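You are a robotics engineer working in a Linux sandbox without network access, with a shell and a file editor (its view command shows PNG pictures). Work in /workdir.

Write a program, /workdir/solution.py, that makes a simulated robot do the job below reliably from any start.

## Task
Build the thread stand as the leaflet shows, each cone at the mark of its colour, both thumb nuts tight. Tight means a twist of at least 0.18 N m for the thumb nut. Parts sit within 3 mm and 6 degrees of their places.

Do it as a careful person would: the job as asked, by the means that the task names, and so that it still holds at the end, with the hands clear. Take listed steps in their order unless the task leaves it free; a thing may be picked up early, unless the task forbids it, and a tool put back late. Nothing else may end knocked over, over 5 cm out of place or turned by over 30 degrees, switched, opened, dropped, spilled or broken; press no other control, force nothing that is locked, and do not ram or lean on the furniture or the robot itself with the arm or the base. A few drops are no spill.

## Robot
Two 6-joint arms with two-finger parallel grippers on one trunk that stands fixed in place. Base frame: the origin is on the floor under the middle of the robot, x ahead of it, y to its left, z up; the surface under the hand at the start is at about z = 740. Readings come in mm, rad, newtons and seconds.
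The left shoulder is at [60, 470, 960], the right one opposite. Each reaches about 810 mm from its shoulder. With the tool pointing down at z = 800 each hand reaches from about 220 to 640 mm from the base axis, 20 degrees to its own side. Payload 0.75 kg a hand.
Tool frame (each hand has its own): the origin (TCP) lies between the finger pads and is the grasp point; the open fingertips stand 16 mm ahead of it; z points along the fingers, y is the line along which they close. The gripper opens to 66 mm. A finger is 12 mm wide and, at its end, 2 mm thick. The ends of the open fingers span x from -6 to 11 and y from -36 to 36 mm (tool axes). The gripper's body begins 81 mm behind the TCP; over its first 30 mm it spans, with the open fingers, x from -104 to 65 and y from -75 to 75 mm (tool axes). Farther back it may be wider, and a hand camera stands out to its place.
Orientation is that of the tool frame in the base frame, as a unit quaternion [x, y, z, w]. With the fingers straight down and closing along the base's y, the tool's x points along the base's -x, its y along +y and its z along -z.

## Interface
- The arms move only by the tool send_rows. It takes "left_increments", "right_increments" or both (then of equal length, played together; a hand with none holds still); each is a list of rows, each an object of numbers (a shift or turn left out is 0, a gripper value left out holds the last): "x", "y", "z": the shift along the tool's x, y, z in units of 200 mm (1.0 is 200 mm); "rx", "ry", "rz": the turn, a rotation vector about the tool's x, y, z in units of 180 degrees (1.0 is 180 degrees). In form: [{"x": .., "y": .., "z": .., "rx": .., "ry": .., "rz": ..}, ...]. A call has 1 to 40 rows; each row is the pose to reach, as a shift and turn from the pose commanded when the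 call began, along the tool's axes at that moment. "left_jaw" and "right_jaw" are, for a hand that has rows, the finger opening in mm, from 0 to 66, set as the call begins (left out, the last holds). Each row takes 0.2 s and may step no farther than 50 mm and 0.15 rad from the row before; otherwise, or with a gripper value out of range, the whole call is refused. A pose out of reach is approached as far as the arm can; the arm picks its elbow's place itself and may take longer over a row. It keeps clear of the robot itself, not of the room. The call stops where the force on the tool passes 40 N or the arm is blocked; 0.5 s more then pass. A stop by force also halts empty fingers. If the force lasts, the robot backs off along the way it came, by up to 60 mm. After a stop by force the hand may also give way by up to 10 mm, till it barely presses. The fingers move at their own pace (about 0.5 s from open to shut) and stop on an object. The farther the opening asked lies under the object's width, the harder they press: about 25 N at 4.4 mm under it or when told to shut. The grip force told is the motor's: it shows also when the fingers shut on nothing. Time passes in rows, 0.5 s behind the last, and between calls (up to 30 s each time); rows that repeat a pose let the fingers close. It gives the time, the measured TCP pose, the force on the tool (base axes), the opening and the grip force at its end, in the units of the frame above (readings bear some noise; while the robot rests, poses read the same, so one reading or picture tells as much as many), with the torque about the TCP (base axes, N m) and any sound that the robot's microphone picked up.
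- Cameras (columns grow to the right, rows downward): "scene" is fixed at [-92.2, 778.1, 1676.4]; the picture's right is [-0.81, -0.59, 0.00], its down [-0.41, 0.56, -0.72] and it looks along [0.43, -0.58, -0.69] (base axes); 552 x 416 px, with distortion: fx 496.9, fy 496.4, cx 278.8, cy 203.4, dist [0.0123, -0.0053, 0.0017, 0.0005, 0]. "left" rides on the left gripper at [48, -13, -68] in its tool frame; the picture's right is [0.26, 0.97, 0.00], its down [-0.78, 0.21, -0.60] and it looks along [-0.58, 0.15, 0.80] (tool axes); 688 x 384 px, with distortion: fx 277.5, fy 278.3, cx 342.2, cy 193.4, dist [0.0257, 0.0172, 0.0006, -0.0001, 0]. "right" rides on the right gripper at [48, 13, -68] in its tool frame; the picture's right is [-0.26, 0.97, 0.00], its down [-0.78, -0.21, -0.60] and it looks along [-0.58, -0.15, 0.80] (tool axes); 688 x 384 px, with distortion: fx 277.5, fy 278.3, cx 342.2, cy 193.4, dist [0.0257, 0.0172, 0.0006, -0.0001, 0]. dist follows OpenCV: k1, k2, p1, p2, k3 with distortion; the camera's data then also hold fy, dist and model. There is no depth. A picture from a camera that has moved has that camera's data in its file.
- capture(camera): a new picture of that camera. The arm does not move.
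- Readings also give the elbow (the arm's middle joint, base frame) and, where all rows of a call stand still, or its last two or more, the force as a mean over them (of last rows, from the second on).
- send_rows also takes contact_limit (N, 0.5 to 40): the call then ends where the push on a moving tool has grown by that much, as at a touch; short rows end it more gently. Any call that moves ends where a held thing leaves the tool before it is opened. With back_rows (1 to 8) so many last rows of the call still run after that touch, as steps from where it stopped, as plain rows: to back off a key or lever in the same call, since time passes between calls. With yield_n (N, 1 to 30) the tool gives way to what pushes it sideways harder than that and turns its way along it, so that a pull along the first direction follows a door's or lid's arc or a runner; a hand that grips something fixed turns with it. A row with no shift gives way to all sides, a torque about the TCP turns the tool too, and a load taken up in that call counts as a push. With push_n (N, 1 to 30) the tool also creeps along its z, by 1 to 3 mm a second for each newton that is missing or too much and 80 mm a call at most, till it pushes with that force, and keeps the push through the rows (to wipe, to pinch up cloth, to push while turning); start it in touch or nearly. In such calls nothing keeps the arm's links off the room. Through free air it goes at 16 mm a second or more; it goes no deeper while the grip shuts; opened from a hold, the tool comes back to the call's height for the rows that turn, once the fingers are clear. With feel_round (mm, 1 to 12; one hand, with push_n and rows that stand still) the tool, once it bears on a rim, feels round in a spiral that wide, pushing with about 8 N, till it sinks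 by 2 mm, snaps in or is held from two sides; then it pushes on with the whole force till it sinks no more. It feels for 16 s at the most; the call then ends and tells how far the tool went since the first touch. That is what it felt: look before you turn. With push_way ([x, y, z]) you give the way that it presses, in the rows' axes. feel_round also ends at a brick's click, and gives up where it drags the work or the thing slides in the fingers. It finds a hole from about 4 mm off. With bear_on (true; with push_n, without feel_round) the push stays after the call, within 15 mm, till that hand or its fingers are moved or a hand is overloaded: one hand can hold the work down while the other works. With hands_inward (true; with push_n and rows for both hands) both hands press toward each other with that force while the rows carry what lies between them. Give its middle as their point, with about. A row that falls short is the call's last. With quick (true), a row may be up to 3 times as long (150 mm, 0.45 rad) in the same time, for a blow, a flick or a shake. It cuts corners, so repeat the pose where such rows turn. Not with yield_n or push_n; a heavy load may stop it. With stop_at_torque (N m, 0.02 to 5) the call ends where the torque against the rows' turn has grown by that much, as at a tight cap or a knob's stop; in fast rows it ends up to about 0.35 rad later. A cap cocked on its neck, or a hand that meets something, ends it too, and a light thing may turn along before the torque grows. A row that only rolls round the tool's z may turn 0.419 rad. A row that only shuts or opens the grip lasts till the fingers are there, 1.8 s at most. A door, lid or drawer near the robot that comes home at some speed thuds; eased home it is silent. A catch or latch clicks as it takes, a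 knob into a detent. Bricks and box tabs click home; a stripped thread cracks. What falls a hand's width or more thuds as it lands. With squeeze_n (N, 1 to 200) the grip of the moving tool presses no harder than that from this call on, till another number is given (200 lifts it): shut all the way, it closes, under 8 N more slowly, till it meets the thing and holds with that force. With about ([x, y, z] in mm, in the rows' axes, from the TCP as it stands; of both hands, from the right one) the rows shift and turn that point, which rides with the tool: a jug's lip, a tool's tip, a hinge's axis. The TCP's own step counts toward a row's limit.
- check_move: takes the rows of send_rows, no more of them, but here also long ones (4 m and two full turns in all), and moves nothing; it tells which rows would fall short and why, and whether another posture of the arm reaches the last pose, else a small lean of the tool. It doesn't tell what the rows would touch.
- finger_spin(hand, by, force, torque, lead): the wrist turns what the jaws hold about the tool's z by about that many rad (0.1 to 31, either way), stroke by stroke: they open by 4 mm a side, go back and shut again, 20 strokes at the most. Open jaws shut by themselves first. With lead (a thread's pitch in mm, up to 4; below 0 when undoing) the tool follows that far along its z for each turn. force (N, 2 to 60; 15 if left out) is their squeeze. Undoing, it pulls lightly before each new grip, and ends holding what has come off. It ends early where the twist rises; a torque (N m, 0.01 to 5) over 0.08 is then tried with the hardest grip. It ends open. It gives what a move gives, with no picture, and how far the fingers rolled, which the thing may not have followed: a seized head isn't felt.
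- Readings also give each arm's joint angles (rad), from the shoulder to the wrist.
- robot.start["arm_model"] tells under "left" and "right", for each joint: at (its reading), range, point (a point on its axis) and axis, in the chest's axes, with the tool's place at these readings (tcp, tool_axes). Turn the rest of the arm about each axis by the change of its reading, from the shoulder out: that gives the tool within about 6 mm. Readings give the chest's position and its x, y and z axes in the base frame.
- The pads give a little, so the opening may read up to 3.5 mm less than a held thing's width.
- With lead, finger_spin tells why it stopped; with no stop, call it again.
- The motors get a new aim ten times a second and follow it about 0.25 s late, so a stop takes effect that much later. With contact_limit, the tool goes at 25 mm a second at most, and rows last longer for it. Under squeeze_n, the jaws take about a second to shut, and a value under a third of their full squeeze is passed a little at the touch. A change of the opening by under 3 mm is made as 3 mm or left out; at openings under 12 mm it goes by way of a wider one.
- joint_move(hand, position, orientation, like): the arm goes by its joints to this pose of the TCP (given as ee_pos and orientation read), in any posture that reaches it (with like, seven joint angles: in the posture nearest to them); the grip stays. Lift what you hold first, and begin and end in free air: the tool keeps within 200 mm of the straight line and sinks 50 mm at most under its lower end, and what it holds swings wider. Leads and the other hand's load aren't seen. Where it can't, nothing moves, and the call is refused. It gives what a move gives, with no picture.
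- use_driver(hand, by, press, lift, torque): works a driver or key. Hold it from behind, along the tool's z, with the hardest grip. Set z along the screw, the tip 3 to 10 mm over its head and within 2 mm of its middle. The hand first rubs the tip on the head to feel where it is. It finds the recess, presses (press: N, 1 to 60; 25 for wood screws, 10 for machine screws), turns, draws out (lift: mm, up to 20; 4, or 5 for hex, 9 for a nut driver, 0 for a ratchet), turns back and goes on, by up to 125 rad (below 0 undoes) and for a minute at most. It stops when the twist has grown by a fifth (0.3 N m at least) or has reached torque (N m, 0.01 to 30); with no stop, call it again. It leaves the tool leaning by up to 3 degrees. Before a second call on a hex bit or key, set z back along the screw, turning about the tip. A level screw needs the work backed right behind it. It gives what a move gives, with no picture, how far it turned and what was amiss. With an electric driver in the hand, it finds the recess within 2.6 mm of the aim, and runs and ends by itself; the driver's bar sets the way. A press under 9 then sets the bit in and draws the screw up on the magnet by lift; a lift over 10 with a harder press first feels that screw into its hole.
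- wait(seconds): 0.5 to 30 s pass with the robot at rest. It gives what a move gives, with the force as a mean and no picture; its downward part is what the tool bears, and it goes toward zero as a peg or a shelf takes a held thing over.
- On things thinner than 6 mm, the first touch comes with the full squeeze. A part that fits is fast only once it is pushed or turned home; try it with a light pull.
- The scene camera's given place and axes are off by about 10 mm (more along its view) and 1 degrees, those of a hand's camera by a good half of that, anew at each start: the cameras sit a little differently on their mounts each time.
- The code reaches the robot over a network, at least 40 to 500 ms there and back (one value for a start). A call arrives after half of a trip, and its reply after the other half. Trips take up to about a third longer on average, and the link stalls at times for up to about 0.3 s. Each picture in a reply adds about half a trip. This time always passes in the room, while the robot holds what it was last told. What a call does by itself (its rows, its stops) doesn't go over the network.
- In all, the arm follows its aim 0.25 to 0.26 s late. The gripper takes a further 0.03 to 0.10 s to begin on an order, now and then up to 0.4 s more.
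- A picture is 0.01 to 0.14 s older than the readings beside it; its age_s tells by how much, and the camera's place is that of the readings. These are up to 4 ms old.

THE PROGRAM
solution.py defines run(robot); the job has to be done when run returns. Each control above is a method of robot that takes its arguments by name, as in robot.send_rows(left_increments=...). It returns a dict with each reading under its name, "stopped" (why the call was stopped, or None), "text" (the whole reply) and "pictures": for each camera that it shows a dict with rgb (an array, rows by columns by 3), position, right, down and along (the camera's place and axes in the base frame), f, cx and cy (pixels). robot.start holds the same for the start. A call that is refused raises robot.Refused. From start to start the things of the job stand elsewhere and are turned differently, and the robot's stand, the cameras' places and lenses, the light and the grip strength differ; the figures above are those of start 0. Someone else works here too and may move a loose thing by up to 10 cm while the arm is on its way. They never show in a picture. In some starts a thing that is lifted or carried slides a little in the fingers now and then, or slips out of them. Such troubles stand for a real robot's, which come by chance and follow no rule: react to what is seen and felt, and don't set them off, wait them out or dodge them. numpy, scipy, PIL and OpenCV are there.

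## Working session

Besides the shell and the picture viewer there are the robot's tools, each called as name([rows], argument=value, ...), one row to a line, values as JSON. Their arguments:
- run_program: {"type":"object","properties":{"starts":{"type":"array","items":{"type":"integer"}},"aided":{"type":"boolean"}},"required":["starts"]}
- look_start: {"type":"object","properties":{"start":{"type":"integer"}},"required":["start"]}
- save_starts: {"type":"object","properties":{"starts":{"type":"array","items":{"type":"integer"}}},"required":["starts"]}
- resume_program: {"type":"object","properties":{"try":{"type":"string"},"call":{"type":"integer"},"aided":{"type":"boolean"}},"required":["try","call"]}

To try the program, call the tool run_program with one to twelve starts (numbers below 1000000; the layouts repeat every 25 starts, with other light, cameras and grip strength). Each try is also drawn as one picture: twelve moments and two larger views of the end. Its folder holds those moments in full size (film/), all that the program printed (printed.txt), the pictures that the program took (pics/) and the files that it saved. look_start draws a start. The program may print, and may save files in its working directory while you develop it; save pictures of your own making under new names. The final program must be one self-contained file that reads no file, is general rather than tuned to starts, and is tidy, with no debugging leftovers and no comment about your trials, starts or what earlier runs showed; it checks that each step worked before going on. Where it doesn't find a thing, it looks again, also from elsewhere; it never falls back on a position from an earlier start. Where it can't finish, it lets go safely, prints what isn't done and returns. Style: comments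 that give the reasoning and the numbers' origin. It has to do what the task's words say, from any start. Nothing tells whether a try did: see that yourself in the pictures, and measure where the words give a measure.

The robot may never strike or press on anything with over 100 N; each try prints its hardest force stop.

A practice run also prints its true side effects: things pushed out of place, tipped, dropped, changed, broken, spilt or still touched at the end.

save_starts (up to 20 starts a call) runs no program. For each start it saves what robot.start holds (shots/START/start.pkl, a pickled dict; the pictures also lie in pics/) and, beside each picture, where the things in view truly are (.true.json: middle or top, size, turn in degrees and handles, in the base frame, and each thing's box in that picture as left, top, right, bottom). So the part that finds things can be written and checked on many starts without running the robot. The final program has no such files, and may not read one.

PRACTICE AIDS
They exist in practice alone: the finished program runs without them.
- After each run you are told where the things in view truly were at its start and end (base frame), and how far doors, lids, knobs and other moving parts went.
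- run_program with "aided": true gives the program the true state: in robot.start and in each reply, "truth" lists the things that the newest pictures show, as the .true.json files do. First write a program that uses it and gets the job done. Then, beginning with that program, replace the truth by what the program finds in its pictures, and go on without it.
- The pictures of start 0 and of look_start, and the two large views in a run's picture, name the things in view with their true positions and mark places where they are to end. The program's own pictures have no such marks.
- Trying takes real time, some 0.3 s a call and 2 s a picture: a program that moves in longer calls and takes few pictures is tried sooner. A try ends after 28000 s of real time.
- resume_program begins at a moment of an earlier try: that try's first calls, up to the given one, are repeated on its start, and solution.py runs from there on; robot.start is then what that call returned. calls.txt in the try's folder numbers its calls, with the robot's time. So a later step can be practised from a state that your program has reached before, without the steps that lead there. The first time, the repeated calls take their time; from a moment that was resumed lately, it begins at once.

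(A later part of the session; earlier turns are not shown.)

```bash
cd /workdir; cat src/i_handle.py
```

```text
# ----------------------------------------------------------------------------
# Handling: looking round, picking, carrying, fitting and screwing parts.
# ----------------------------------------------------------------------------

# Tool poses (x, y, z, azimuth, lean), higher than any part, whose pictures cover the work place.
SURVEY = {"left": [(300, 200, 1080, 0, 5), (420, 140, 1060, 10, 10), (440, 420, 1070, -10, 15),
                   (270, 450, 1080, -25, 0)],
          "right": [(400, -100, 1040, 45, 15), (270, -40, 1080, 10, 0), (400, -220, 1050, 10, 12),
                    (270, -260, 1060, 15, 0)]}
PARKED = {"left": (250, 560, 1060, 0, 5), "right": (250, -400, 1040, 0, 5)}

# In the fingers, about the point of the pinch: how well a part sits, and how it may slip.
GRIP_SPREAD = np.diag([0.5, 0.3, 0.5, 0.4 * DEG, 1.0 * DEG, 0.5 * DEG]) ** 2
GRIP_SLACK = np.diag([3.0, 0.4, 3.0, 1.0 * DEG, 6.0 * DEG, 1.0 * DEG]) ** 2
# On its place: how a part may be off by its play, or by not being quite down.
PLAY = {DISH: spread(0.5, 2, 1), HOLDER: spread(0.5, 2, 1), POST: POST_PLAY + spread(0, 2),
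        CONE: spread(1.5, 2, 1), BAR: spread(2, 2, 0.4, 0.4), NUT: spread(0.7, 2, 1)}

# The twist read on a free nut is the wrist's friction, up to 0.07 N m with a noise of 0.025.
# Once the nut bears on the bar it grows by about 0.6 N m a radian; 0.18 is asked for.
BEARING, TIGHT = 0.13, 0.33
TURN_STEP = 0.11
PITCH, MOST_TURNS = 1.0, 11         # an M6 thread; the nut has under 7 mm to go


def tool_at(x, y, z, azimuth, lean):
    return pose((x, y, z), leaning(azimuth * DEG, lean * DEG))


class Place:
    """Where a part belongs, on a parent or on the bench (None).  The part goes on from rise mm
    higher up, finds its way in from catch mm off, and comes to rest short mm too high."""

    def __init__(self, name, kind, parent, local, rise=0.0, catch=1.0, short=0.0):
        self.name, self.kind, self.parent, self.local = name, kind, parent, local
        self.rise, self.catch, self.short = rise, catch, short
        self.part, self.done, self.faults = None, False, 0

    @property
    def pose(self):
        return self.parent.pose @ self.local if self.parent else self.local

    def gates(self, arm):
        """The points of the part that have to find their way in, one after the other.  Each
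        comes with a function: the part's pose as that point enters, aimed an offset beside."""
        return [(np.zeros(3), lambda offset: shifted(self.pose, (*offset, self.rise)))] if self.rise else []


class Hunt:
    """Where to try next for a hole that is believed at offset 0: each try that
    meets the rim makes the offsets within catch of it less likely."""

    def __init__(self, catch):
        self.catch = catch
        self.offsets = np.dstack(np.mgrid[-14:15, -14:15]).reshape(-1, 2) * catch / 3
        self.odds = (1 + (self.offsets ** 2).sum(1) / catch ** 2 / 3) ** -2.5

    def caught(self, offsets):
        return np.exp(-(cdist(offsets, self.offsets) / self.catch) ** 4)

    def best(self):
        return self.offsets[np.argmax(self.caught(self.offsets) @ self.odds)]

    def failed(self, offsets):
        self.odds *= 1 - 0.85 * self.caught(offsets).mean(0)


class Handler(Planner):
    def travel(self, arm, T):
        arm.find_aim()
        arm.follow(self.route(arm, arm.joints(T)))

    def park(self, arm):
        T = tool_at(*PARKED[arm.side])
        if np.linalg.norm((arm.pose - T)[:3, 3]) > 40:
            self.travel(arm, T)

    def by_nearness(self, point):
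        return sorted(self.arms, key=lambda arm: np.linalg.norm(arm.shoulder[:3, 3] - point))

    def inspect(self, points, distance, slant, arms=None):
        """Goes to look at these points with the first arm that has a view of them.  Gives the shot, or None."""
        for arm in arms or self.by_nearness(np.mean(points, 0)):
            self.park(self.other(arm))
            T = self.vantage(arm, points, distance, slant)
            if T is not None:
                self.travel(arm, T)
                if arm.gap < FULL_GAP - 3 and not arm.load:
                    arm.set_jaw(FULL_GAP)
                return self.look(arm)
        return None

    def survey(self):
        """Finds the parts, and with them where each arm truly is.  A second survey looks from other places."""
        shots = []
        self.park(self.right)
        for arm in self.arms:
            for place in SURVEY[arm.side]:
                other = self.random.uniform(-1, 1, 5) * (40, 50, 0, 25, 5) * min(self.setbacks, 1)
                self.travel(arm, tool_at(*place + other))
                shots.append(self.shoot(arm, fingers=True))
            self.park(arm)
            if not any(self.anchor(shot) for shot in shots if shot.arm is arm):
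                raise Trouble(f"the {arm.side} camera does not show the foot")
        for shot in shots:
            self.match(shot, self.foot)
            self.match(shot, self.leaflet)
        self.find(shots)
        self.refilter(shots)

    def seek(self):
        """Takes some looks for lost parts: at what may be one, else where they are likeliest by then."""
        points = apply(self.leaflet.pose, WORK_PLACE)
        near, followed = cdist(points, points) < 90, []
        for looks in itertools.count():
            hints = [hint for hint in self.trace()
                     if sum(np.linalg.norm(hint.mean(0) - old) < 50 for old in followed) < 4]
            if not self.lost() or looks == 10:
                return
            # From this far all of the part is in view, and the fingers are above it however it stands.
            distance = 190 + 0.8 * max(max(part.kind.high[2], part.kind.radius) for part in self.lost())
            if hints:
                followed.append(hints[0].mean(0))
                self.inspect(hints[0], distance, self.random.uniform(18, 40))
            else:
                patch = near[np.argmax(near @ self.odds)]
                self.inspect(points[patch], max(distance, 290), self.random.uniform(15, 40))
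                self.odds[patch] *= 0.6

    def pick(self, move):
        arm, part, hold, planned = move.arm, move.part, move.hold, move.part.pose

        def tool(distance):
            return backed(part.pose @ move.grip, distance)

        def still_there():
            shot = self.look(arm)
            if part not in self.known() or np.linalg.norm((part.pose - planned)[:3, 3]) > 8:
                raise Trouble(f"the {part.kind.name} has been moved")
            return part in shot.fits

        self.park(self.other(arm))
        if arm.gap > hold.opening + 3:
            arm.set_jaw(hold.opening)
        far = arm.joints(tool(APPROACH + 90))       # a first look, before the hand is among the things
        if in_range(far, 0.05) and self.clearance(arm, far, arm.gap, travelling=True) > 15:
            self.travel(arm, tool(APPROACH + 90))
            still_there()
        self.travel(arm, tool(APPROACH))
        if arm.gap < hold.opening - 3:
            arm.set_jaw(hold.opening)
        seen = still_there()
        arm.way_out = arm.pose[:3, 3]
        arm.glide(tool(APPROACH / 3))
        if not (still_there() or seen):
            self.lose(part)
            raise Trouble(f"the {part.kind.name} is not in view")
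        arm.glide(tool(5), 4)
        arm.settle(tool(0), hold.pinch, 1.8)
        self.grip(arm, part)
        # The pads centre the part and set it parallel to themselves.
        pinch, lift = pose(hold.pinch), raised(arm.pose, part.lift)
        off = untwist(inverse(arm.pose @ pinch) @ part.pose @ move.grip @ pinch) * (1, 0, 1, 0, 1, 0)
        carry = adjoint(move.grip @ pinch)
        part.rest(arm, pinch @ twist(off) @ inverse(move.grip @ pinch),
                  carry @ GRIP_SPREAD @ carry.T, carry @ GRIP_SLACK @ carry.T, 0)
        arm.load, arm.held_gap, arm.way_out = part, arm.gap, lift[:3, 3]
        arm.glide(lift, 5, free=False)
        arm.way_out = None
        self.look(arm)

    def grip(self, arm, part):
        arm.set_jaw(0)
        if not -4 < arm.gap - HOLDS[part.kind].width < 2:       # the pads give by up to 3.5 mm
            raise Trouble(f"the fingers missed the {part.kind.name}")

    def face(self, arm, place):
        """Of the turns about its axis that leave the load the same, takes the best for this place as its own."""
        part = arm.load
        scores, grips = self.rate(arm, part.kind, place.pose[None], inverse(part.local)[None], place.rise)
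        if scores[0, 0] == -np.inf:
            raise Trouble(f"the {part.kind.name} cannot be set down as it is held")
        turned = grips[0, 0] @ part.local
        part.rename(inverse(turned))
        part.slack = adjoint(turned) @ part.slack @ adjoint(turned).T

    def put(self, arm, place):
        part, planned, offset = arm.load, place.pose, (0, 0)

        def tool(height):
            return shifted(place.pose, (*offset, height)) @ inverse(part.local)

        def off_place():
            return (part.pose - place.pose)[:3, 3]

        self.face(arm, place)
        self.travel(arm, tool(place.rise + 22))
        self.look(arm)
        if place.parent and (place.parent not in self.known() or np.linalg.norm((place.pose - planned)[:3, 3]) > 8):
            raise Trouble(f"the {place.parent.kind.name} has been moved")
        arm.way_out = tool(place.rise + 22)[:3, 3]
        for hole, entry in place.gates(arm):
            self.thread(arm, hole, entry, place.catch)
        if place.rise and place.catch < 2:      # a snug part shows where its pin truly is
            offset = off_place()[:2]
        height, last = off_place()[2], place.short + 4
        for height in np.linspace(height, last, int(np.ceil((height - last) / 25)) + 1)[1:] if height > last else []:
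            arm.glide(tool(height), 5, free=False)
        for press, allowed in ((1.5, 3.5), (5.0, 10.0)):       # let go a little high, it drops home
            arm.glide(tool(place.short - press), 2.5, free=False)
            self.look(arm)
            highest = (apply(part.pose, part.kind.outline) - apply(place.pose, part.kind.outline))[:, 2].max()
            if highest < place.short + allowed:
                return self.release(arm, place)
        raise Trouble(f"the {part.kind.name} does not go down")

    def thread(self, arm, hole, entry, catch):
        """Taps until this point of the load has gone in by half the depth of a tap."""
        part, hunt = arm.load, Hunt(catch)
        for _ in range(12):
            offset = hunt.best()
            beside = arm.tap(entry(offset) @ inverse(part.local), apply(part.local, hole), 0.4 * catch)
            self.look(arm)
            off = apply(part.pose, hole) - apply(entry((0, 0)), hole)
            if off[2] < -TAP / 2:
                return
            hunt.failed([offset + beside, off[:2]])
            arm.glide(raised(arm.pose, TAP - off[2]), 4, free=False)
            self.look(arm)
        raise Trouble(f"the {part.kind.name} does not go on")

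    def release(self, arm, place):
        part, way_out = arm.load, backed(arm.pose, APPROACH)
        self.seat(part, place)
        arm.load, arm.way_out = None, way_out[:3, 3]
        arm.set_jaw(arm.opening)
        arm.glide(way_out, 7)
        arm.way_out = None
        self.look(arm)

    def seat(self, part, place):
        """Takes a part that has left the fingers to be on this place, till pictures tell better."""
        if part.fallen:
            part.rest(None, part.pose, part.kind.askew(3), part.kind.askew(3), LIFT)
        elif place.parent is None:
            level = standing(*part.pose[:2, 3], part.kind.lowest(place.pose), yaw_of(part.pose))
            part.stand(level, part.kind.level(2 + 10 * tilt_of(part.pose)))
        else:
            local, play = inverse(place.parent.pose) @ raised(place.pose, place.short), PLAY[part.kind]
            part.rest(place.parent, local, play / 2, play, place.rise + 16)
            part.place, place.part = place, part
            self.foot.loosen(FOOT.level(0.5))

    def stroke(self, arm, nut):
        """Tool poses about a nut's foot for one clockwise stroke.  The fingers point straight down
        if the arm reaches that far; else they lean, and the whole hand swings round the nut."""
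        angles = np.arange(20, -21, -1) * TURN_STEP
        azimuth = np.arctan2(*(nut.pose - arm.shoulder)[1::-1, 3])
        for lean in np.array([0, 15, 20, 25, 30, 35, 40]) * DEG:
            grips = pose((13 + 5 * np.sin(lean)) * UP, leaning(azimuth + angles, lean)) @ pose(-11 * UP)
            q = arm.joints(np.array([shifted(grips, nut.pose[:3, 3] + height * UP) for height in (-7, 0, 45)]))
            good = (in_range(q, 0.05) & (np.abs(q[..., 3]) < 1.1)).all(0)
            good &= self.clearance(arm, q[1], HOLDS[NUT].opening, [nut]) > NARROW
            within = np.abs(angles) < np.abs(angles[~good]).min(initial=np.inf)
            if within.sum() * TURN_STEP > 1.6:
                return grips[within]
        raise Trouble(f"the {arm.side} arm cannot turn the {nut.kind.name}")

    def tighten(self, nut):
        """Screws a nut down stroke by stroke, till the twist shows that it is tight."""
        arm = self.by_nearness(nut.pose[:3, 3])[0]
        grips, twists, turned = self.stroke(arm, nut), [0.0] * 8, 0.0

        def tools(height=0.0):
            return shifted(grips, nut.pose[:3, 3] + height * UP)

        def tight():        # a weak grip may slip at a lower twist, which has to last then
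            return np.mean(twists[-2:]) > TIGHT or np.median(twists[-8:]) > TIGHT - 0.07

        self.park(self.other(arm))
        self.travel(arm, tools(40)[0])
        arm.set_jaw(HOLDS[NUT].opening)
        if nut not in self.look(arm).fits:
            raise Trouble(f"the {nut.kind.name} is not in view")
        arm.way_out, done = arm.pose[:3, 3], 0
        arm.glide(tools(4)[0], 6)
        while not tight() and turned < 2 * np.pi * MOST_TURNS:
            if done:
                arm.follow(arm.joints(tools(2))[done::-1])
            self.look(arm)
            arm.settle(tools()[0], 11 * UP, 2.0)
            self.grip(arm, nut)
            path, done = arm.joints(tools()) - arm.joints(tools()[0]) + arm.q, 0
            while done < len(path) - 1 and not tight():
                rows = path[done + 1:][:4 if max(twists[-2:]) < BEARING else 1]
                arm.follow(rows, free=False)
                twists.append(arm.torque[2])
                done += len(rows)
            arm.way_out = tools(40)[done][:3, 3]
            arm.set_jaw(arm.opening)
            turned += done * TURN_STEP
            nut.local = raised(nut.local, -PITCH * done * TURN_STEP / (2 * np.pi))
            nut.loosen(spread(0.2, 0.5))
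        arm.glide(tools(40)[done], 6)
        arm.way_out = None
        if not tight():
            raise Trouble(f"the {nut.kind.name} does not get tight")
```

```bash
cd /workdir; cat src/j_job.py
```

```text
# ----------------------------------------------------------------------------
# The job: the leaflet's steps, and what to do when one of them fails.
# ----------------------------------------------------------------------------

SEAT = 16.3         # the height on the foot at which dishes and posts come to rest
STUD = POST_TOP - POST_SHOULDER
NUT_SHORT = 6.6     # a nut slides onto the stud's plain tip; this much is left to screw
MOST_SETBACKS, MOST_ACTIONS = 10, 160       # setbacks in a row; the job takes about 50 actions


class Span(Place):
    """The bar's place.  The posts have some play, so it is reckoned from where their tops are."""

    def __init__(self, foot, posts):
        super().__init__("the guide bar", BAR, foot, None, STUD)
        self.posts = posts

    def points(self, height):
        return np.array([apply((place.part or place).pose, height * UP) for place in self.posts])

    @staticmethod
    def level(left, right):
        return standing(*(left + right) / 2, np.arctan2(right[0] - left[0], left[1] - right[1]))

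    @property
    def pose(self):
        return self.level(*self.points(POST_SHOULDER))

    def gates(self, arm):
        """The studs need not be quite as far apart as the holes.  So the bar dips toward the arm, by
        nearly two taps' depth over its length: that end goes on first and can then draw its post along."""
        near = int(arm.side == "right")
        dip = turn(0, -0.95 * TAP / SOCKETS[near])

        def gate(end):
            hole = np.array([0, SOCKETS[end], 0])

            def entry(offset):
                tips = self.points(POST_TOP)
                tips[end, :2] += offset
                return pose(tips[end], self.level(*tips)[:3, :3] @ dip) @ pose(-hole)

            return hole, entry

        return [gate(near), gate(1 - near)]


class Job(Handler):
    def __init__(self, robot):
        super().__init__(robot)

        def on_foot(kind, sides, ys, seat, top, catch):
            return [Place(f"the {side} {kind.name}", kind, self.foot, pose((0, y, seat)), top - seat, catch)
                    for side, y in zip(sides, ys)]

        three, two = ("left", "middle", "right"), ("left", "right")
        dishes = on_foot(DISH, three, SPINDLES, SEAT, SPINDLE_TOP, 1.0)
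        holders = on_foot(HOLDER, three, SPINDLES, SEAT + HUB_TOP, SPINDLE_TOP, 1.0)
        posts = on_foot(POST, two, SOCKETS, SEAT, SOCKET_TOP, 1.8)
        self.cones = on_foot(CONE, three, SPINDLES, SEAT + 3, SPINDLE_TOP, 4.0)
        self.span = Span(self.foot, posts)
        self.nuts = [Place(f"the {side} {NUT.name}", NUT, self.bar, pose((0, y, BAR_TOP)), STUD - BAR_TOP, 1.0, NUT_SHORT)
                     for side, y in zip(two, SOCKETS)]
        # Within a step of the leaflet the tall parts go on from the right, away from the arm that brings them.
        self.steps = [dishes, holders, *([place] for place in posts[::-1] + self.cones[::-1]), [self.span], self.nuts]
        self.places = sum(self.steps, [])
        self.surveyed = self.nuts_out = False
        self.goals = []         # where the part in the hand is to go, once for each try

    def open_places(self):
        step = next((step for step in self.steps if not all(place.done for place in step)), [])
        return [place for place in step if not place.done]

    def loose(self, kind):
        return [part for part in self.known() if part.kind is kind and part.place not in self.places]

    def before(self, goal):
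        """Poses for the loose parts that will be on the stand by the time of this place."""
        earlier = [place for place in self.places[:self.places.index(goal)] if not place.part and place.kind is not goal.kind]
        return {part: place.pose for kind in HOLDS
                for part, place in zip(self.loose(kind), (place for place in earlier if place.kind is kind))}

    def cone_for(self, place):
        """Pairs the loose cones with the free marks so that the colours, as logarithms, differ least."""
        free, cones = [spot for spot in range(3) if not self.cones[spot].part], self.loose(CONE)
        for part, spot, points in ([(self.foot, spot, MARKS[spot] - (1, 0, 0)) for spot in free]
                                   + [(cone, 0, [(0, 0, 180), (40, 0, 60), (-40, 0, 60)]) for cone in cones]):
            if part.colour(spot) is None:
                self.inspect(apply(part.pose, points), self.random.uniform(150, 200), self.random.uniform(45, 60))
        colours = [self.foot.colour(spot) for spot in free] + [cone.colour() for cone in cones]
        if len(cones) < len(free) or any(colour is None for colour in colours):
            raise Trouble("the colours of cones and marks are not all seen")
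        unlike = cdist(*np.split(np.log(np.array(colours) + 15), 2), "sqeuclidean")
        order = min(itertools.permutations(range(len(free))), key=lambda order: np.trace(unlike[:, order]))
        return cones[order[free.index(self.cones.index(place))]]

    def direct(self, parts, places):
        """The best move of one of these parts to one of these places, with that place."""
        poses, rise = np.array([place.pose for place in places]), max((place.rise for place in places), default=0)
        options = [(move, place) for part in parts for move, place in zip(self.moves(part, poses, rise), places) if move]
        return max(options, key=lambda option: option[0].score, default=None)

    def toward(self, part, place, meanwhile=()):
        return self.relays(part, place.pose[None], place.rise, meanwhile)

    def aside(self, move):
        return move and (move, Place("a free spot", move.part.kind, None, move.goal))

    def bring_out_nut(self):
        """The nuts lie behind the foot, where the finished stand will bar the way.  Gives a
        move to a spot from which a hand can take one to its stud later, if needed."""
        later, nuts = self.before(self.nuts[0]), self.loose(NUT)
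        for place in self.nuts:
            with self.supposing(later):
                ready = self.direct(nuts, [place])
            if ready and ready[0].score > 9:
                nuts.remove(ready[0].part)
                continue
            move = best_of(move for nut in nuts for move in self.toward(nut, place, later))
            if move and move.score > (ready[0].score + 3 if ready else 0):
                return self.aside(move)
            if ready:
                nuts.remove(ready[0].part)
        with self.supposing(later):     # what is left can change hands later, if some hand can get at it
            nuts = [nut for nut in nuts if not self.direct([nut], self.nuts)]
        return self.aside(best_of(move for nut in nuts for place in self.nuts for move in self.toward(nut, place, later)))

    def clear_way(self, parts, places):
        """A move that takes a cone, or a small part, out of the way of these parts."""
        options = []
        for other in self.loose(CONE) + self.loose(NUT) + self.loose(HOLDER):
            with self.without(other):
                if other in parts or not self.direct(parts, places):
                    continue
            goal = next(place for place in self.places if place.kind is other.kind and not place.part)
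            for move in self.toward(other, goal, self.before(goal)):
                with self.supposing({other: move.goal}):
                    then = self.direct(parts, places)
                if then:
                    move.score = min(move.score, then[0].score) + 0.2 * (move.score + then[0].score)
                    options.append(move)
        return self.aside(best_of(options))

    def shunt(self, parts, places):
        """A move of a part from its spindle to an open one that these parts
        cannot reach, if one of them can then take its place."""
        for old in self.places:
            if old.kind is places[0].kind and old.kind in (DISH, HOLDER) and old.part:
                with self.without(old.part):
                    then = self.direct(parts, [old])
                found = then and self.direct([old.part], places)
                if found:
                    found[0].score = min(found[0].score, then[0].score) - 3     # it takes one more fit
                    yield found

    def shelves(self, part, arms, sway=0.0):
        """The places where a part can wait upright."""
        if part.kind is BAR:
            return [Place("its rests", BAR, None, raised(self.rests.pose, REST_TOP))]
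        if part.kind is POST:
            slots = [Place("the rack", POST, self.rack, pose((x, 0, RACK_FLOOR)), RACK_LIFT - 16, 1.8) for x in RACK_SLOTS]
            return [slot for slot in slots if self.distance(apply(slot.pose, [100 * UP]), 30, [part])[0] > 10]
        return [Place("a free spot", part.kind, None, T) for T in self.spots(part, [arms], 120, 0, sway)]

    def righting(self, part, places):
        """A move that stands a fallen part up.  The hand can turn it by little more than a right angle,
        and not toward every side, so it may first have to be laid down another way round."""
        sway = 9 / max(2 * part.kind.radius, part.kind.high[2])     # let go, it tips home by 9 mm at most
        goals = [place for place in places if place.kind is POST is part.kind] + self.shelves(part, self.arms, sway)
        found = self.direct([part], goals)
        if found and found[0].score > 3 or not goals:
            return found
        poses = np.array([goal.pose for goal in goals[:16]])
        other = best_of(self.relays(part, poses, LIFT, (), part.kind.lies[1] * DEG, sway))
        return self.aside(other) if other and (not found or other.score > found[0].score + 3) else found

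    def next_move(self, places):
        kind = places[0].kind
        for part in self.known():
            found = part.fallen and part.kind in FALLEN_HOLDS and self.righting(part, places)
            if found:
                return found
        parts = [self.cone_for(places[0])] if kind is CONE else self.loose(kind)
        if kind is POST and not self.nuts_out:
            found = self.bring_out_nut()
            if found:
                return found
            self.nuts_out = True
        found = self.direct(parts, places)
        if found and found[0].score > 4:
            return found
        relays = [move for part in parts for place in places if kind not in (POST, BAR) for move in self.toward(part, place)]
        detours = [self.aside(best_of(relays)), *self.shunt(parts, places)]
        if not found and not any(detours):
            return self.clear_way(parts, places)
        # A tight grip is worth a detour if that is much better.
        return max(filter(None, [found, *detours]), key=lambda option: option[0].score + 4 * (option is found))

    def refuge(self, arm):
        """Where to set down a load that cannot go on its place, so that it can be gripped anew."""
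        part = arm.load
        beds = [Place("a free spot", part.kind, None, T) for tilt in part.kind.lies[:2][-1:]
                for T in self.spots(part, [[arm]], 200, tilt * DEG)]
        for places in (self.shelves(part, [arm]), beds):
            poses = np.array([place.pose for place in places]).reshape(-1, 4, 4)
            scores = self.rate(arm, part.kind, poses, inverse(part.local)[None], LIFT)[0][:, 0]
            scores -= np.linalg.norm((poses - part.pose)[:, :3, 3], axis=1) / 60
            if scores.max(initial=-np.inf) > -np.inf:
                return places[scores.argmax()]
        raise Trouble(f"there is no room for the {part.kind.name}")

    def seated(self, place):
        """Whether pictures show the part on its place, well within the 3 mm and 6 degrees allowed."""
        part, middle = place.part, place.kind.high[2] / 2 * UP
        for slant in (60, 45, 70):
            shot = self.inspect(apply(part.pose, part.kind.outline[::5] * (1.3, 1, 1) + 3 * UP),
                                150 + 1.2 * part.kind.high.max(), slant)
            if shot and part in shot.fits:
                off = inverse(place.pose) @ part.pose
                return np.linalg.norm(apply(off, middle) - middle) < 2.4 and tilt_of(off) < 4.5 * DEG
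        self.lose(part)
        raise Trouble(f"{place.name} is not seen on its place")

    def finish(self, place):
        """Checks a part that has been put on.  One that sits badly is taken up and put on again,
        twice at most: if it then still looks the same, the fault is likelier in the measuring."""
        if place.kind is NUT:
            self.tighten(place.part)
        if self.seated(place) or place.faults == 2:
            place.done, self.setbacks = True, 0
            return
        place.faults += 1
        again = place.kind is not NUT and self.direct([place.part], [place])
        if again:
            self.fetch(*again)

    def fetch(self, move, place):
        if place is self.span:      # the hand will not see both studs while it holds the bar
            for tip in place.points(POST_TOP):
                self.inspect([tip + 3 * UP], 190, 50, [move.arm])
        self.goals = [place, place]
        self.pick(move)

    def advance(self):
        """Takes the next action, going by the state of things alone."""
        loaded, places = [arm for arm in self.arms if arm.load], self.open_places()
        if not self.surveyed:
            self.survey()
            self.surveyed = True
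        if self.lost() and (not loaded or self.foot.lost):
            self.seek()
            for part in self.known():
                self.claim(part)
        if loaded:
            self.put(loaded[0], self.goals.pop() if self.goals and not self.foot.lost else self.refuge(loaded[0]))
        elif self.foot.lost or self.lost() and self.setbacks < 3:     # later it may come to light as others go
            raise Trouble(f"the {self.lost()[0].kind.name} is not found")
        elif any(place.part for place in places):
            self.finish(next(place for place in places if place.part))
        else:
            found = self.next_move(places)
            if not found:
                raise Trouble(f"no way is found to bring {places[0].name}")
            self.fetch(*found)

    def claim(self, part):
        """Whether a loose part is on an open place, or over its pin, and is then taken to sit there."""
        for place in self.open_places():
            off = (part.pose - place.pose)[:3, 3]
            if (place.kind is part.kind and not (place.part or part.place or part.fallen)
                    and np.linalg.norm(off[:2]) < 4 and -5 < off[2] < place.rise + 25):
                self.seat(part, place)
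                return True
        return False

    def withdraw(self, arm):
        """After a setback: takes stock of the fingers, and leaves the way the hand came in."""
        if arm.dropped():
            part, arm.load = arm.load, None
            if not self.claim(part):
                self.lose(part)
        if not arm.load and arm.gap < arm.opening - 3:
            arm.set_jaw(arm.opening)
        if arm.way_out is not None:
            goal, arm.way_out = pose(arm.way_out, arm.pose[:3, :3]), None
            arm.glide(goal, 5, free=False)
            self.look(arm)

    def attempt(self, action, *arguments):
        """Runs an action, and gets the hands clear if it fails."""
        try:
            action(*arguments)
        except (Trouble, self.left.robot.Refused) as trouble:
            print(f"Setback: {trouble}")
            self.setbacks += 1
            for arm in self.arms:
                with contextlib.suppress(Trouble, arm.robot.Refused):
                    self.withdraw(arm)

    def build(self):
        for _ in range(MOST_ACTIONS):
            if self.open_places() and self.setbacks < MOST_SETBACKS:
                self.attempt(self.advance)
        for arm in self.arms * 3:
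            if arm.load:
                self.attempt(lambda: self.put(arm, self.refuge(arm)))
            self.attempt(self.park, arm)
        left = [place.name for place in self.places if not place.done]
        print("Not done: " + ", ".join(left) if left else "The thread stand is built and both thumb nuts are tight.")
        for place in self.places:
            if place.done and place.faults == 2:
                print(f"It is not certain that {place.name} sits right.")


def run(robot):
    Job(robot).build()
```

```bash
cd /workdir; cat src/e_arm.py src/d_belief.py
```

```text
# ----------------------------------------------------------------------------
# One arm: where its tool truly is, and how to get it to a pose.
# ----------------------------------------------------------------------------

class Trouble(Exception):
    """A step did not work; the job may try it again."""


# The true tool follows the readings to 0.3 mm once the shoulder's place, the
# joints' zeros and the camera's mount are known.  Their spreads follow the task's
# figures: some millimetres and 2 to 6 degrees, and a good half of 10 mm and 1 degree.
SHOULDER_SPREAD = spread(6, 3, 0.4)
ZERO_SPREAD = np.diag([0.015, 0.010, 0.012, 0.035, 0.035, 0.030]) ** 2
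MOUNT_SPREAD = spread(3.5, 6.5, 0.6, 0.8)
READING_NOISE = spread(0.2, 0.2, 0.06, 0.06)

# A joint rests off its command by its sag, give or take its friction (rad).  Both grow with
# the lever at which the arm's weight acts on it (mm); the figures are fitted to free moves.
SAG = np.array([0, 6.8, 3.5, 15, 15, 0]) * 1e-5
FRICTION = np.array([3, 10, 6, 4, 4, 4]) * 1e-3
LOAD_FRICTION = np.array([0, 2.8, 0, 0, 0, 0]) * 1e-5

FULL_GAP = 66.0
TAP = 9.0       # the arm gives by about 2 N a mm, so a tap that meets a rim presses with under 20 N


class Arm(Frame):
    """The tool's frame.  Its six errors in the filter are the joints' zeros."""

    def __init__(self, robot, side, belief):
        self.robot, self.side = robot, side
        self.shoulder = pose(np.add(robot.start["chest position"], robot.start["arm_model"][side]["point"][1]))
        super().__init__(belief, Frame(belief, None, self.shoulder, SHOULDER_SPREAD), None, ZERO_SPREAD)
        self.zeros = np.zeros(6)
        self.read(robot.start)
        picture = robot.start["pictures"][side]
        axes = Rotation.from_matrix(np.array([picture[axis] for axis in ("right", "down", "along")]).T)
        mount = inverse(self.shoulder @ forward(self.q)) @ pose(picture["position"], axes.as_matrix())
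        self.camera = Frame(belief, self, mount, MOUNT_SPREAD)
        self.aim, self.aim_known = self.q, False    # the commanded joint angles
        self.extra_lag = np.zeros((2, 6))           # what this arm's own moves add to those figures
        self.pressed = False                        # whether the last move may have ended against something
        self.load, self.held_gap = None, 0.0        # the part in the fingers, and their gap on it
        self.opening, self.way_out = FULL_GAP, None     # after a setback: how far to open, where to take the TCP

    def correct(self, step):
        self.zeros = self.zeros + step

    def locate(self, q=None):
        q = (self.q if q is None else q) + self.zeros
        shoulder, J = self.parent.locate()
        J = adjoint(inverse(forward(q))) @ J
        J[:, self.block] += jacobian(q)
        return shoulder @ forward(q), J

    @property
    def pose(self):
        return self.tool(self.q)

    def tool(self, q):
        """The true tool poses at these joint readings."""
        return self.parent.pose @ forward(q + self.zeros)

    def joints(self, T):
        """The joint readings at which the tool truly is at these poses."""
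        return joints_for(inverse(self.parent.pose) @ T) - self.zeros

    def spheres(self, q, gap, loaded=False):
        """Centres (..., n, 3) and radii of the spheres that fill the arm, and its load too."""
        elbow, wrist, tool = link_poses(q + self.zeros)
        hand = hand_spheres(gap)
        if loaded and self.load:
            hand = np.vstack([hand, np.insert(apply(self.load.local, self.load.kind.outline), 3, 2.0, 1)])
        links = np.moveaxis(polyline([elbow / 2, elbow, (elbow + wrist) / 2, wrist], 4), 0, -2)
        centres = np.concatenate([apply(tool, hand[:, :3]), links], -2)
        return apply(self.parent.pose, centres), np.r_[hand[:, 3], polyline([[45], [55], [35], [35]], 4)[:, 0]]

    def read(self, reply):
        reading = {key[len(self.side) + 1:]: value for key, value in reply.items() if key.startswith(self.side)}
        T = pose(reading["ee_pos"], Rotation.from_quat(reading["orientation"]).as_matrix())
        self.q = joints_for(inverse(self.shoulder) @ T)
        self.gap, self.grip_force = reading["finger_gap"], reading["gripper_force"]
        self.force, self.torque = np.array(reading["wrist_force"]), np.array(reading["wrist_torque"])

    def lags(self, q):
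        """How far the joints rest off their commands at q: after turning forward, and back."""
        elbow, wrist, tool = link_poses(q + 1e-4 * np.eye(7, 6, -1))
        height = 0.35 * elbow[:, 2] + 0.45 * wrist[:, 2] + 0.2 * tool[:, 2, 3]      # of the centre of mass
        lever = (height[0] - height[1:]) / 1e-4
        return np.sort(SAG * lever + np.outer((-1, 1), FRICTION + LOAD_FRICTION * np.abs(lever)) + self.extra_lag, 0)

    def find_aim(self):
        """Rows count from the commanded pose, which a reading does not tell.  At the
        start and after a stop, a joint move to about the present pose fixes it."""
        if not self.aim_known:
            self.aim = np.clip(self.q - self.lags(self.q).mean(0), JOINT_LOW, JOINT_HIGH)
            T = self.shoulder @ forward(self.aim)
            self.read(self.robot.joint_move(hand=self.side, position=T[:3, 3].tolist(),
                                            orientation=Rotation.from_matrix(T[:3, :3]).as_quat().tolist()))
            self.aim_known = True

    def send(self, aims, **options):
        """Commands these joint angles row by row."""
        rows = []
        for before, after in zip([self.aim, *aims], aims):     # a row may take 50 mm and 0.15 rad
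            step = untwist(inverse(forward(before)) @ forward(after))
            count = int(max(np.linalg.norm(step[:3]) / 46, np.linalg.norm(step[3:]) / 0.14)) + 1
            rows += list(np.linspace(before, after, count + 1)[1:])
        while rows:
            back = inverse(forward(self.aim))
            steps = np.array([untwist(back @ forward(q)) for q in rows[:40]])
            count = max(1, np.logical_and.accumulate(np.linalg.norm(steps[:, 3:], axis=1) < 2.8).sum())
            steps = steps[:count] / np.repeat([200, np.pi], 3)
            options[self.side + "_increments"] = [dict(zip(("x", "y", "z", "rx", "ry", "rz"), step))
                                                  for step in steps.tolist()]
            reply = self.robot.send_rows(**options)
            self.read(reply)
            self.aim, rows = rows[count - 1], rows[count:]
            if reply["stopped"]:
                self.aim_known = False
                raise Trouble(f"the {self.side} arm was stopped: {reply['stopped']}")

    def dropped(self):
        """Shut fingers close further when their load is gone."""
        return self.load is not None and self.gap < self.held_gap - 4

    def follow(self, path, free=True, hold=0):
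        """Moves the joints along a path, one row a point.  Each joint's command leads
        it by its friction.  A move that may touch something teaches nothing of that."""
        self.find_aim()
        last, run, aims = self.q, np.zeros(6), []
        low, high = self.lags(last)
        lag = np.clip(last - self.aim, low, high)
        strain, beyond = lag - (low + high) / 2, (last - self.aim - lag) * (not self.pressed)
        for q in path:
            low, high = self.lags(q)
            strain = np.clip(strain - 12 * (q - last), (low - high) / 2, (high - low) / 2)     # it turns round at once
            beyond = beyond * np.exp(-np.abs(q - last) / 0.03)
            run = np.clip(run + q - last, -0.025, 0.025)
            aims.append(np.clip(q - (low + high) / 2 - strain - beyond, JOINT_LOW - 0.05, JOINT_HIGH))
            last = q
        self.loosen(np.eye(6) * 3e-7 * np.abs(last - self.q).max())     # what the calibration leaves out
        self.pressed = not free
        self.send(aims + aims[-1:] * hold)
        if self.dropped():
            raise Trouble(f"the {self.load.kind.name} slipped out of the fingers")
        if free:
            surprise = np.clip(self.q - self.aim - self.lags(self.q), -0.012, 0.012)
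            self.extra_lag += 0.3 * surprise * np.array([run > 0.02, run < -0.02])

    def line(self, goal, step):
        """Joint angles along the straight way to a pose, step mm apart at most."""
        start = self.pose
        way = untwist(inverse(start) @ goal)
        count = int(max(np.linalg.norm(way[:3]), 200 * np.linalg.norm(way[3:])) / step) + 1
        path = self.joints(np.array([start @ twist(way * k / count) for k in range(1, count + 1)]))
        if not in_range(path, -0.03).all() or np.abs(np.diff([self.q, *path], axis=0)).max() > 1:
            raise Trouble(f"the {self.side} arm cannot go straight to {goal[:3, 3].round()}")
        return path

    def glide(self, goal, step=8.0, **options):
        self.follow(self.line(goal, step), **options)

    def miss(self, goal, point):
        """How far a point of the tool is from its place at the goal, in the room's axes."""
        return apply(self.pose, point) - apply(goal, point)

    def settle(self, goal, point, within):
        """Goes to a pose, and again if friction has kept a point of the tool too far from it."""
        for _ in range(4):
            self.glide(goal, 4, hold=1)
            if np.linalg.norm(self.miss(goal, point)) < within:
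                break

    def tap(self, goal, point, within):
        """Brings a point of the tool down through its place at the goal, from TAP mm above to TAP mm
        below if nothing stops it.  Gives how far beside that place it passed.  Elbow and wrist move
        in jerks of 1 to 3 mm, so they are trimmed by trial first; then only the shoulder turns."""
        q = self.joints(goal)
        levers = (apply(self.tool(q + 1e-4 * np.eye(6)), [point])[:, 0] - apply(self.tool(q), point)) / 1e-4
        down = np.eye(6)[1] / -levers[1, 2]         # the joints' turn that lowers the point by 1 mm,
        sink = down @ levers                        # and the way that it goes then
        self.glide(self.tool(q - TAP * down), 4, hold=1)
        for tries in itertools.count():
            miss = self.miss(goal, point)
            beside = (miss + miss[2] * sink)[:2]
            if np.linalg.norm(beside) < within * (1 + tries / 8) and miss[2] > 2 or tries == 8:
                break
            joints, step = [0, 1, 2 if tries % 2 else 4], np.zeros(6)
            step[joints] = np.linalg.solve(levers[joints].T, -miss - TAP * sink)
            step[1] *= abs(step[1] / down[1]) > 4   # the height of hovering hardly matters
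            self.follow([self.q + step], hold=1)
        self.follow(self.q + np.outer(np.linspace(0, miss[2] + TAP, 8)[1:], down), free=False)
        return beside

    def set_jaw(self, gap):
        """Opens the fingers, or shuts them (0), and waits for them."""
        self.find_aim()
        self.opening = gap or self.opening
        self.send([self.aim] * 2, **{self.side + "_jaw": float(gap)})
# ----------------------------------------------------------------------------
# What is known of all poses: one extended Kalman filter.
# ----------------------------------------------------------------------------

def spread(shift=0.0, lift=0.0, tilt=0.0, yaw=0.0):
    """The covariance of a twist: deviations in mm along and across z, and in degrees."""
    return np.diag([shift, shift, lift, tilt * DEG, tilt * DEG, yaw * DEG]) ** 2


class Belief:
    """The joint covariance of the errors of all frames.  The arms' calibration is
    part of it, so every picture of a known part also improves that."""

    def __init__(self):
        self.frames = []
        self.covariance = np.zeros((0, 0))

    def enrol(self, frame):
        self.frames.append(frame)
        self.covariance = np.pad(self.covariance, (0, 6))
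        return slice(len(self.covariance) - 6, len(self.covariance))

    def update(self, H, information, pull, noise):
        """Takes in normal equations for the twist H @ errors + noise."""
        reach = self.covariance @ H.T
        gain = reach @ np.linalg.inv(np.eye(6) + information @ (H @ reach + noise))
        step = gain @ pull
        self.covariance -= gain @ information @ reach.T
        self.covariance = (self.covariance + self.covariance.T) / 2
        for frame in self.frames:
            frame.correct(step[frame.block])


class Frame:
    """A pose relative to a parent frame (None: the room), with its error in the filter."""

    def __init__(self, belief, parent, local, covariance):
        self.belief, self.block = belief, belief.enrol(self)
        self.put(parent, local, covariance)

    def put(self, parent, local, covariance):
        """Sets the frame anew and forgets what was known of it."""
        self.parent, self.local, self.prior = parent, local, covariance
        self.belief.covariance[self.block] = self.belief.covariance[:, self.block] = 0
        self.loosen(covariance)

    def loosen(self, covariance):
        self.belief.covariance[self.block, self.block] += covariance

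    def correct(self, step):
        self.local = self.local @ twist(step)

    def rename(self, T):
        """Makes the pose T of this frame the frame itself, keeping what is known of it."""
        carry, covariance = adjoint(inverse(T)), self.belief.covariance
        covariance[self.block] = carry @ covariance[self.block]
        covariance[:, self.block] = covariance[:, self.block] @ carry.T
        self.local = self.local @ T

    def locate(self, parent=None):
        """The pose in the room, and its twist for each error of the filter."""
        if parent is None:
            parent = self.parent.locate() if self.parent else (np.eye(4), np.zeros((6, len(self.belief.covariance))))
        J = adjoint(inverse(self.local)) @ parent[1]
        J[:, self.block] += np.eye(6)
        return parent[0] @ self.local, J

    @property
    def pose(self):
        return self.parent.pose @ self.local if self.parent else self.local

    def rides_on(self, other):
        return self is other or self.parent is not None and self.parent.rides_on(other)
```

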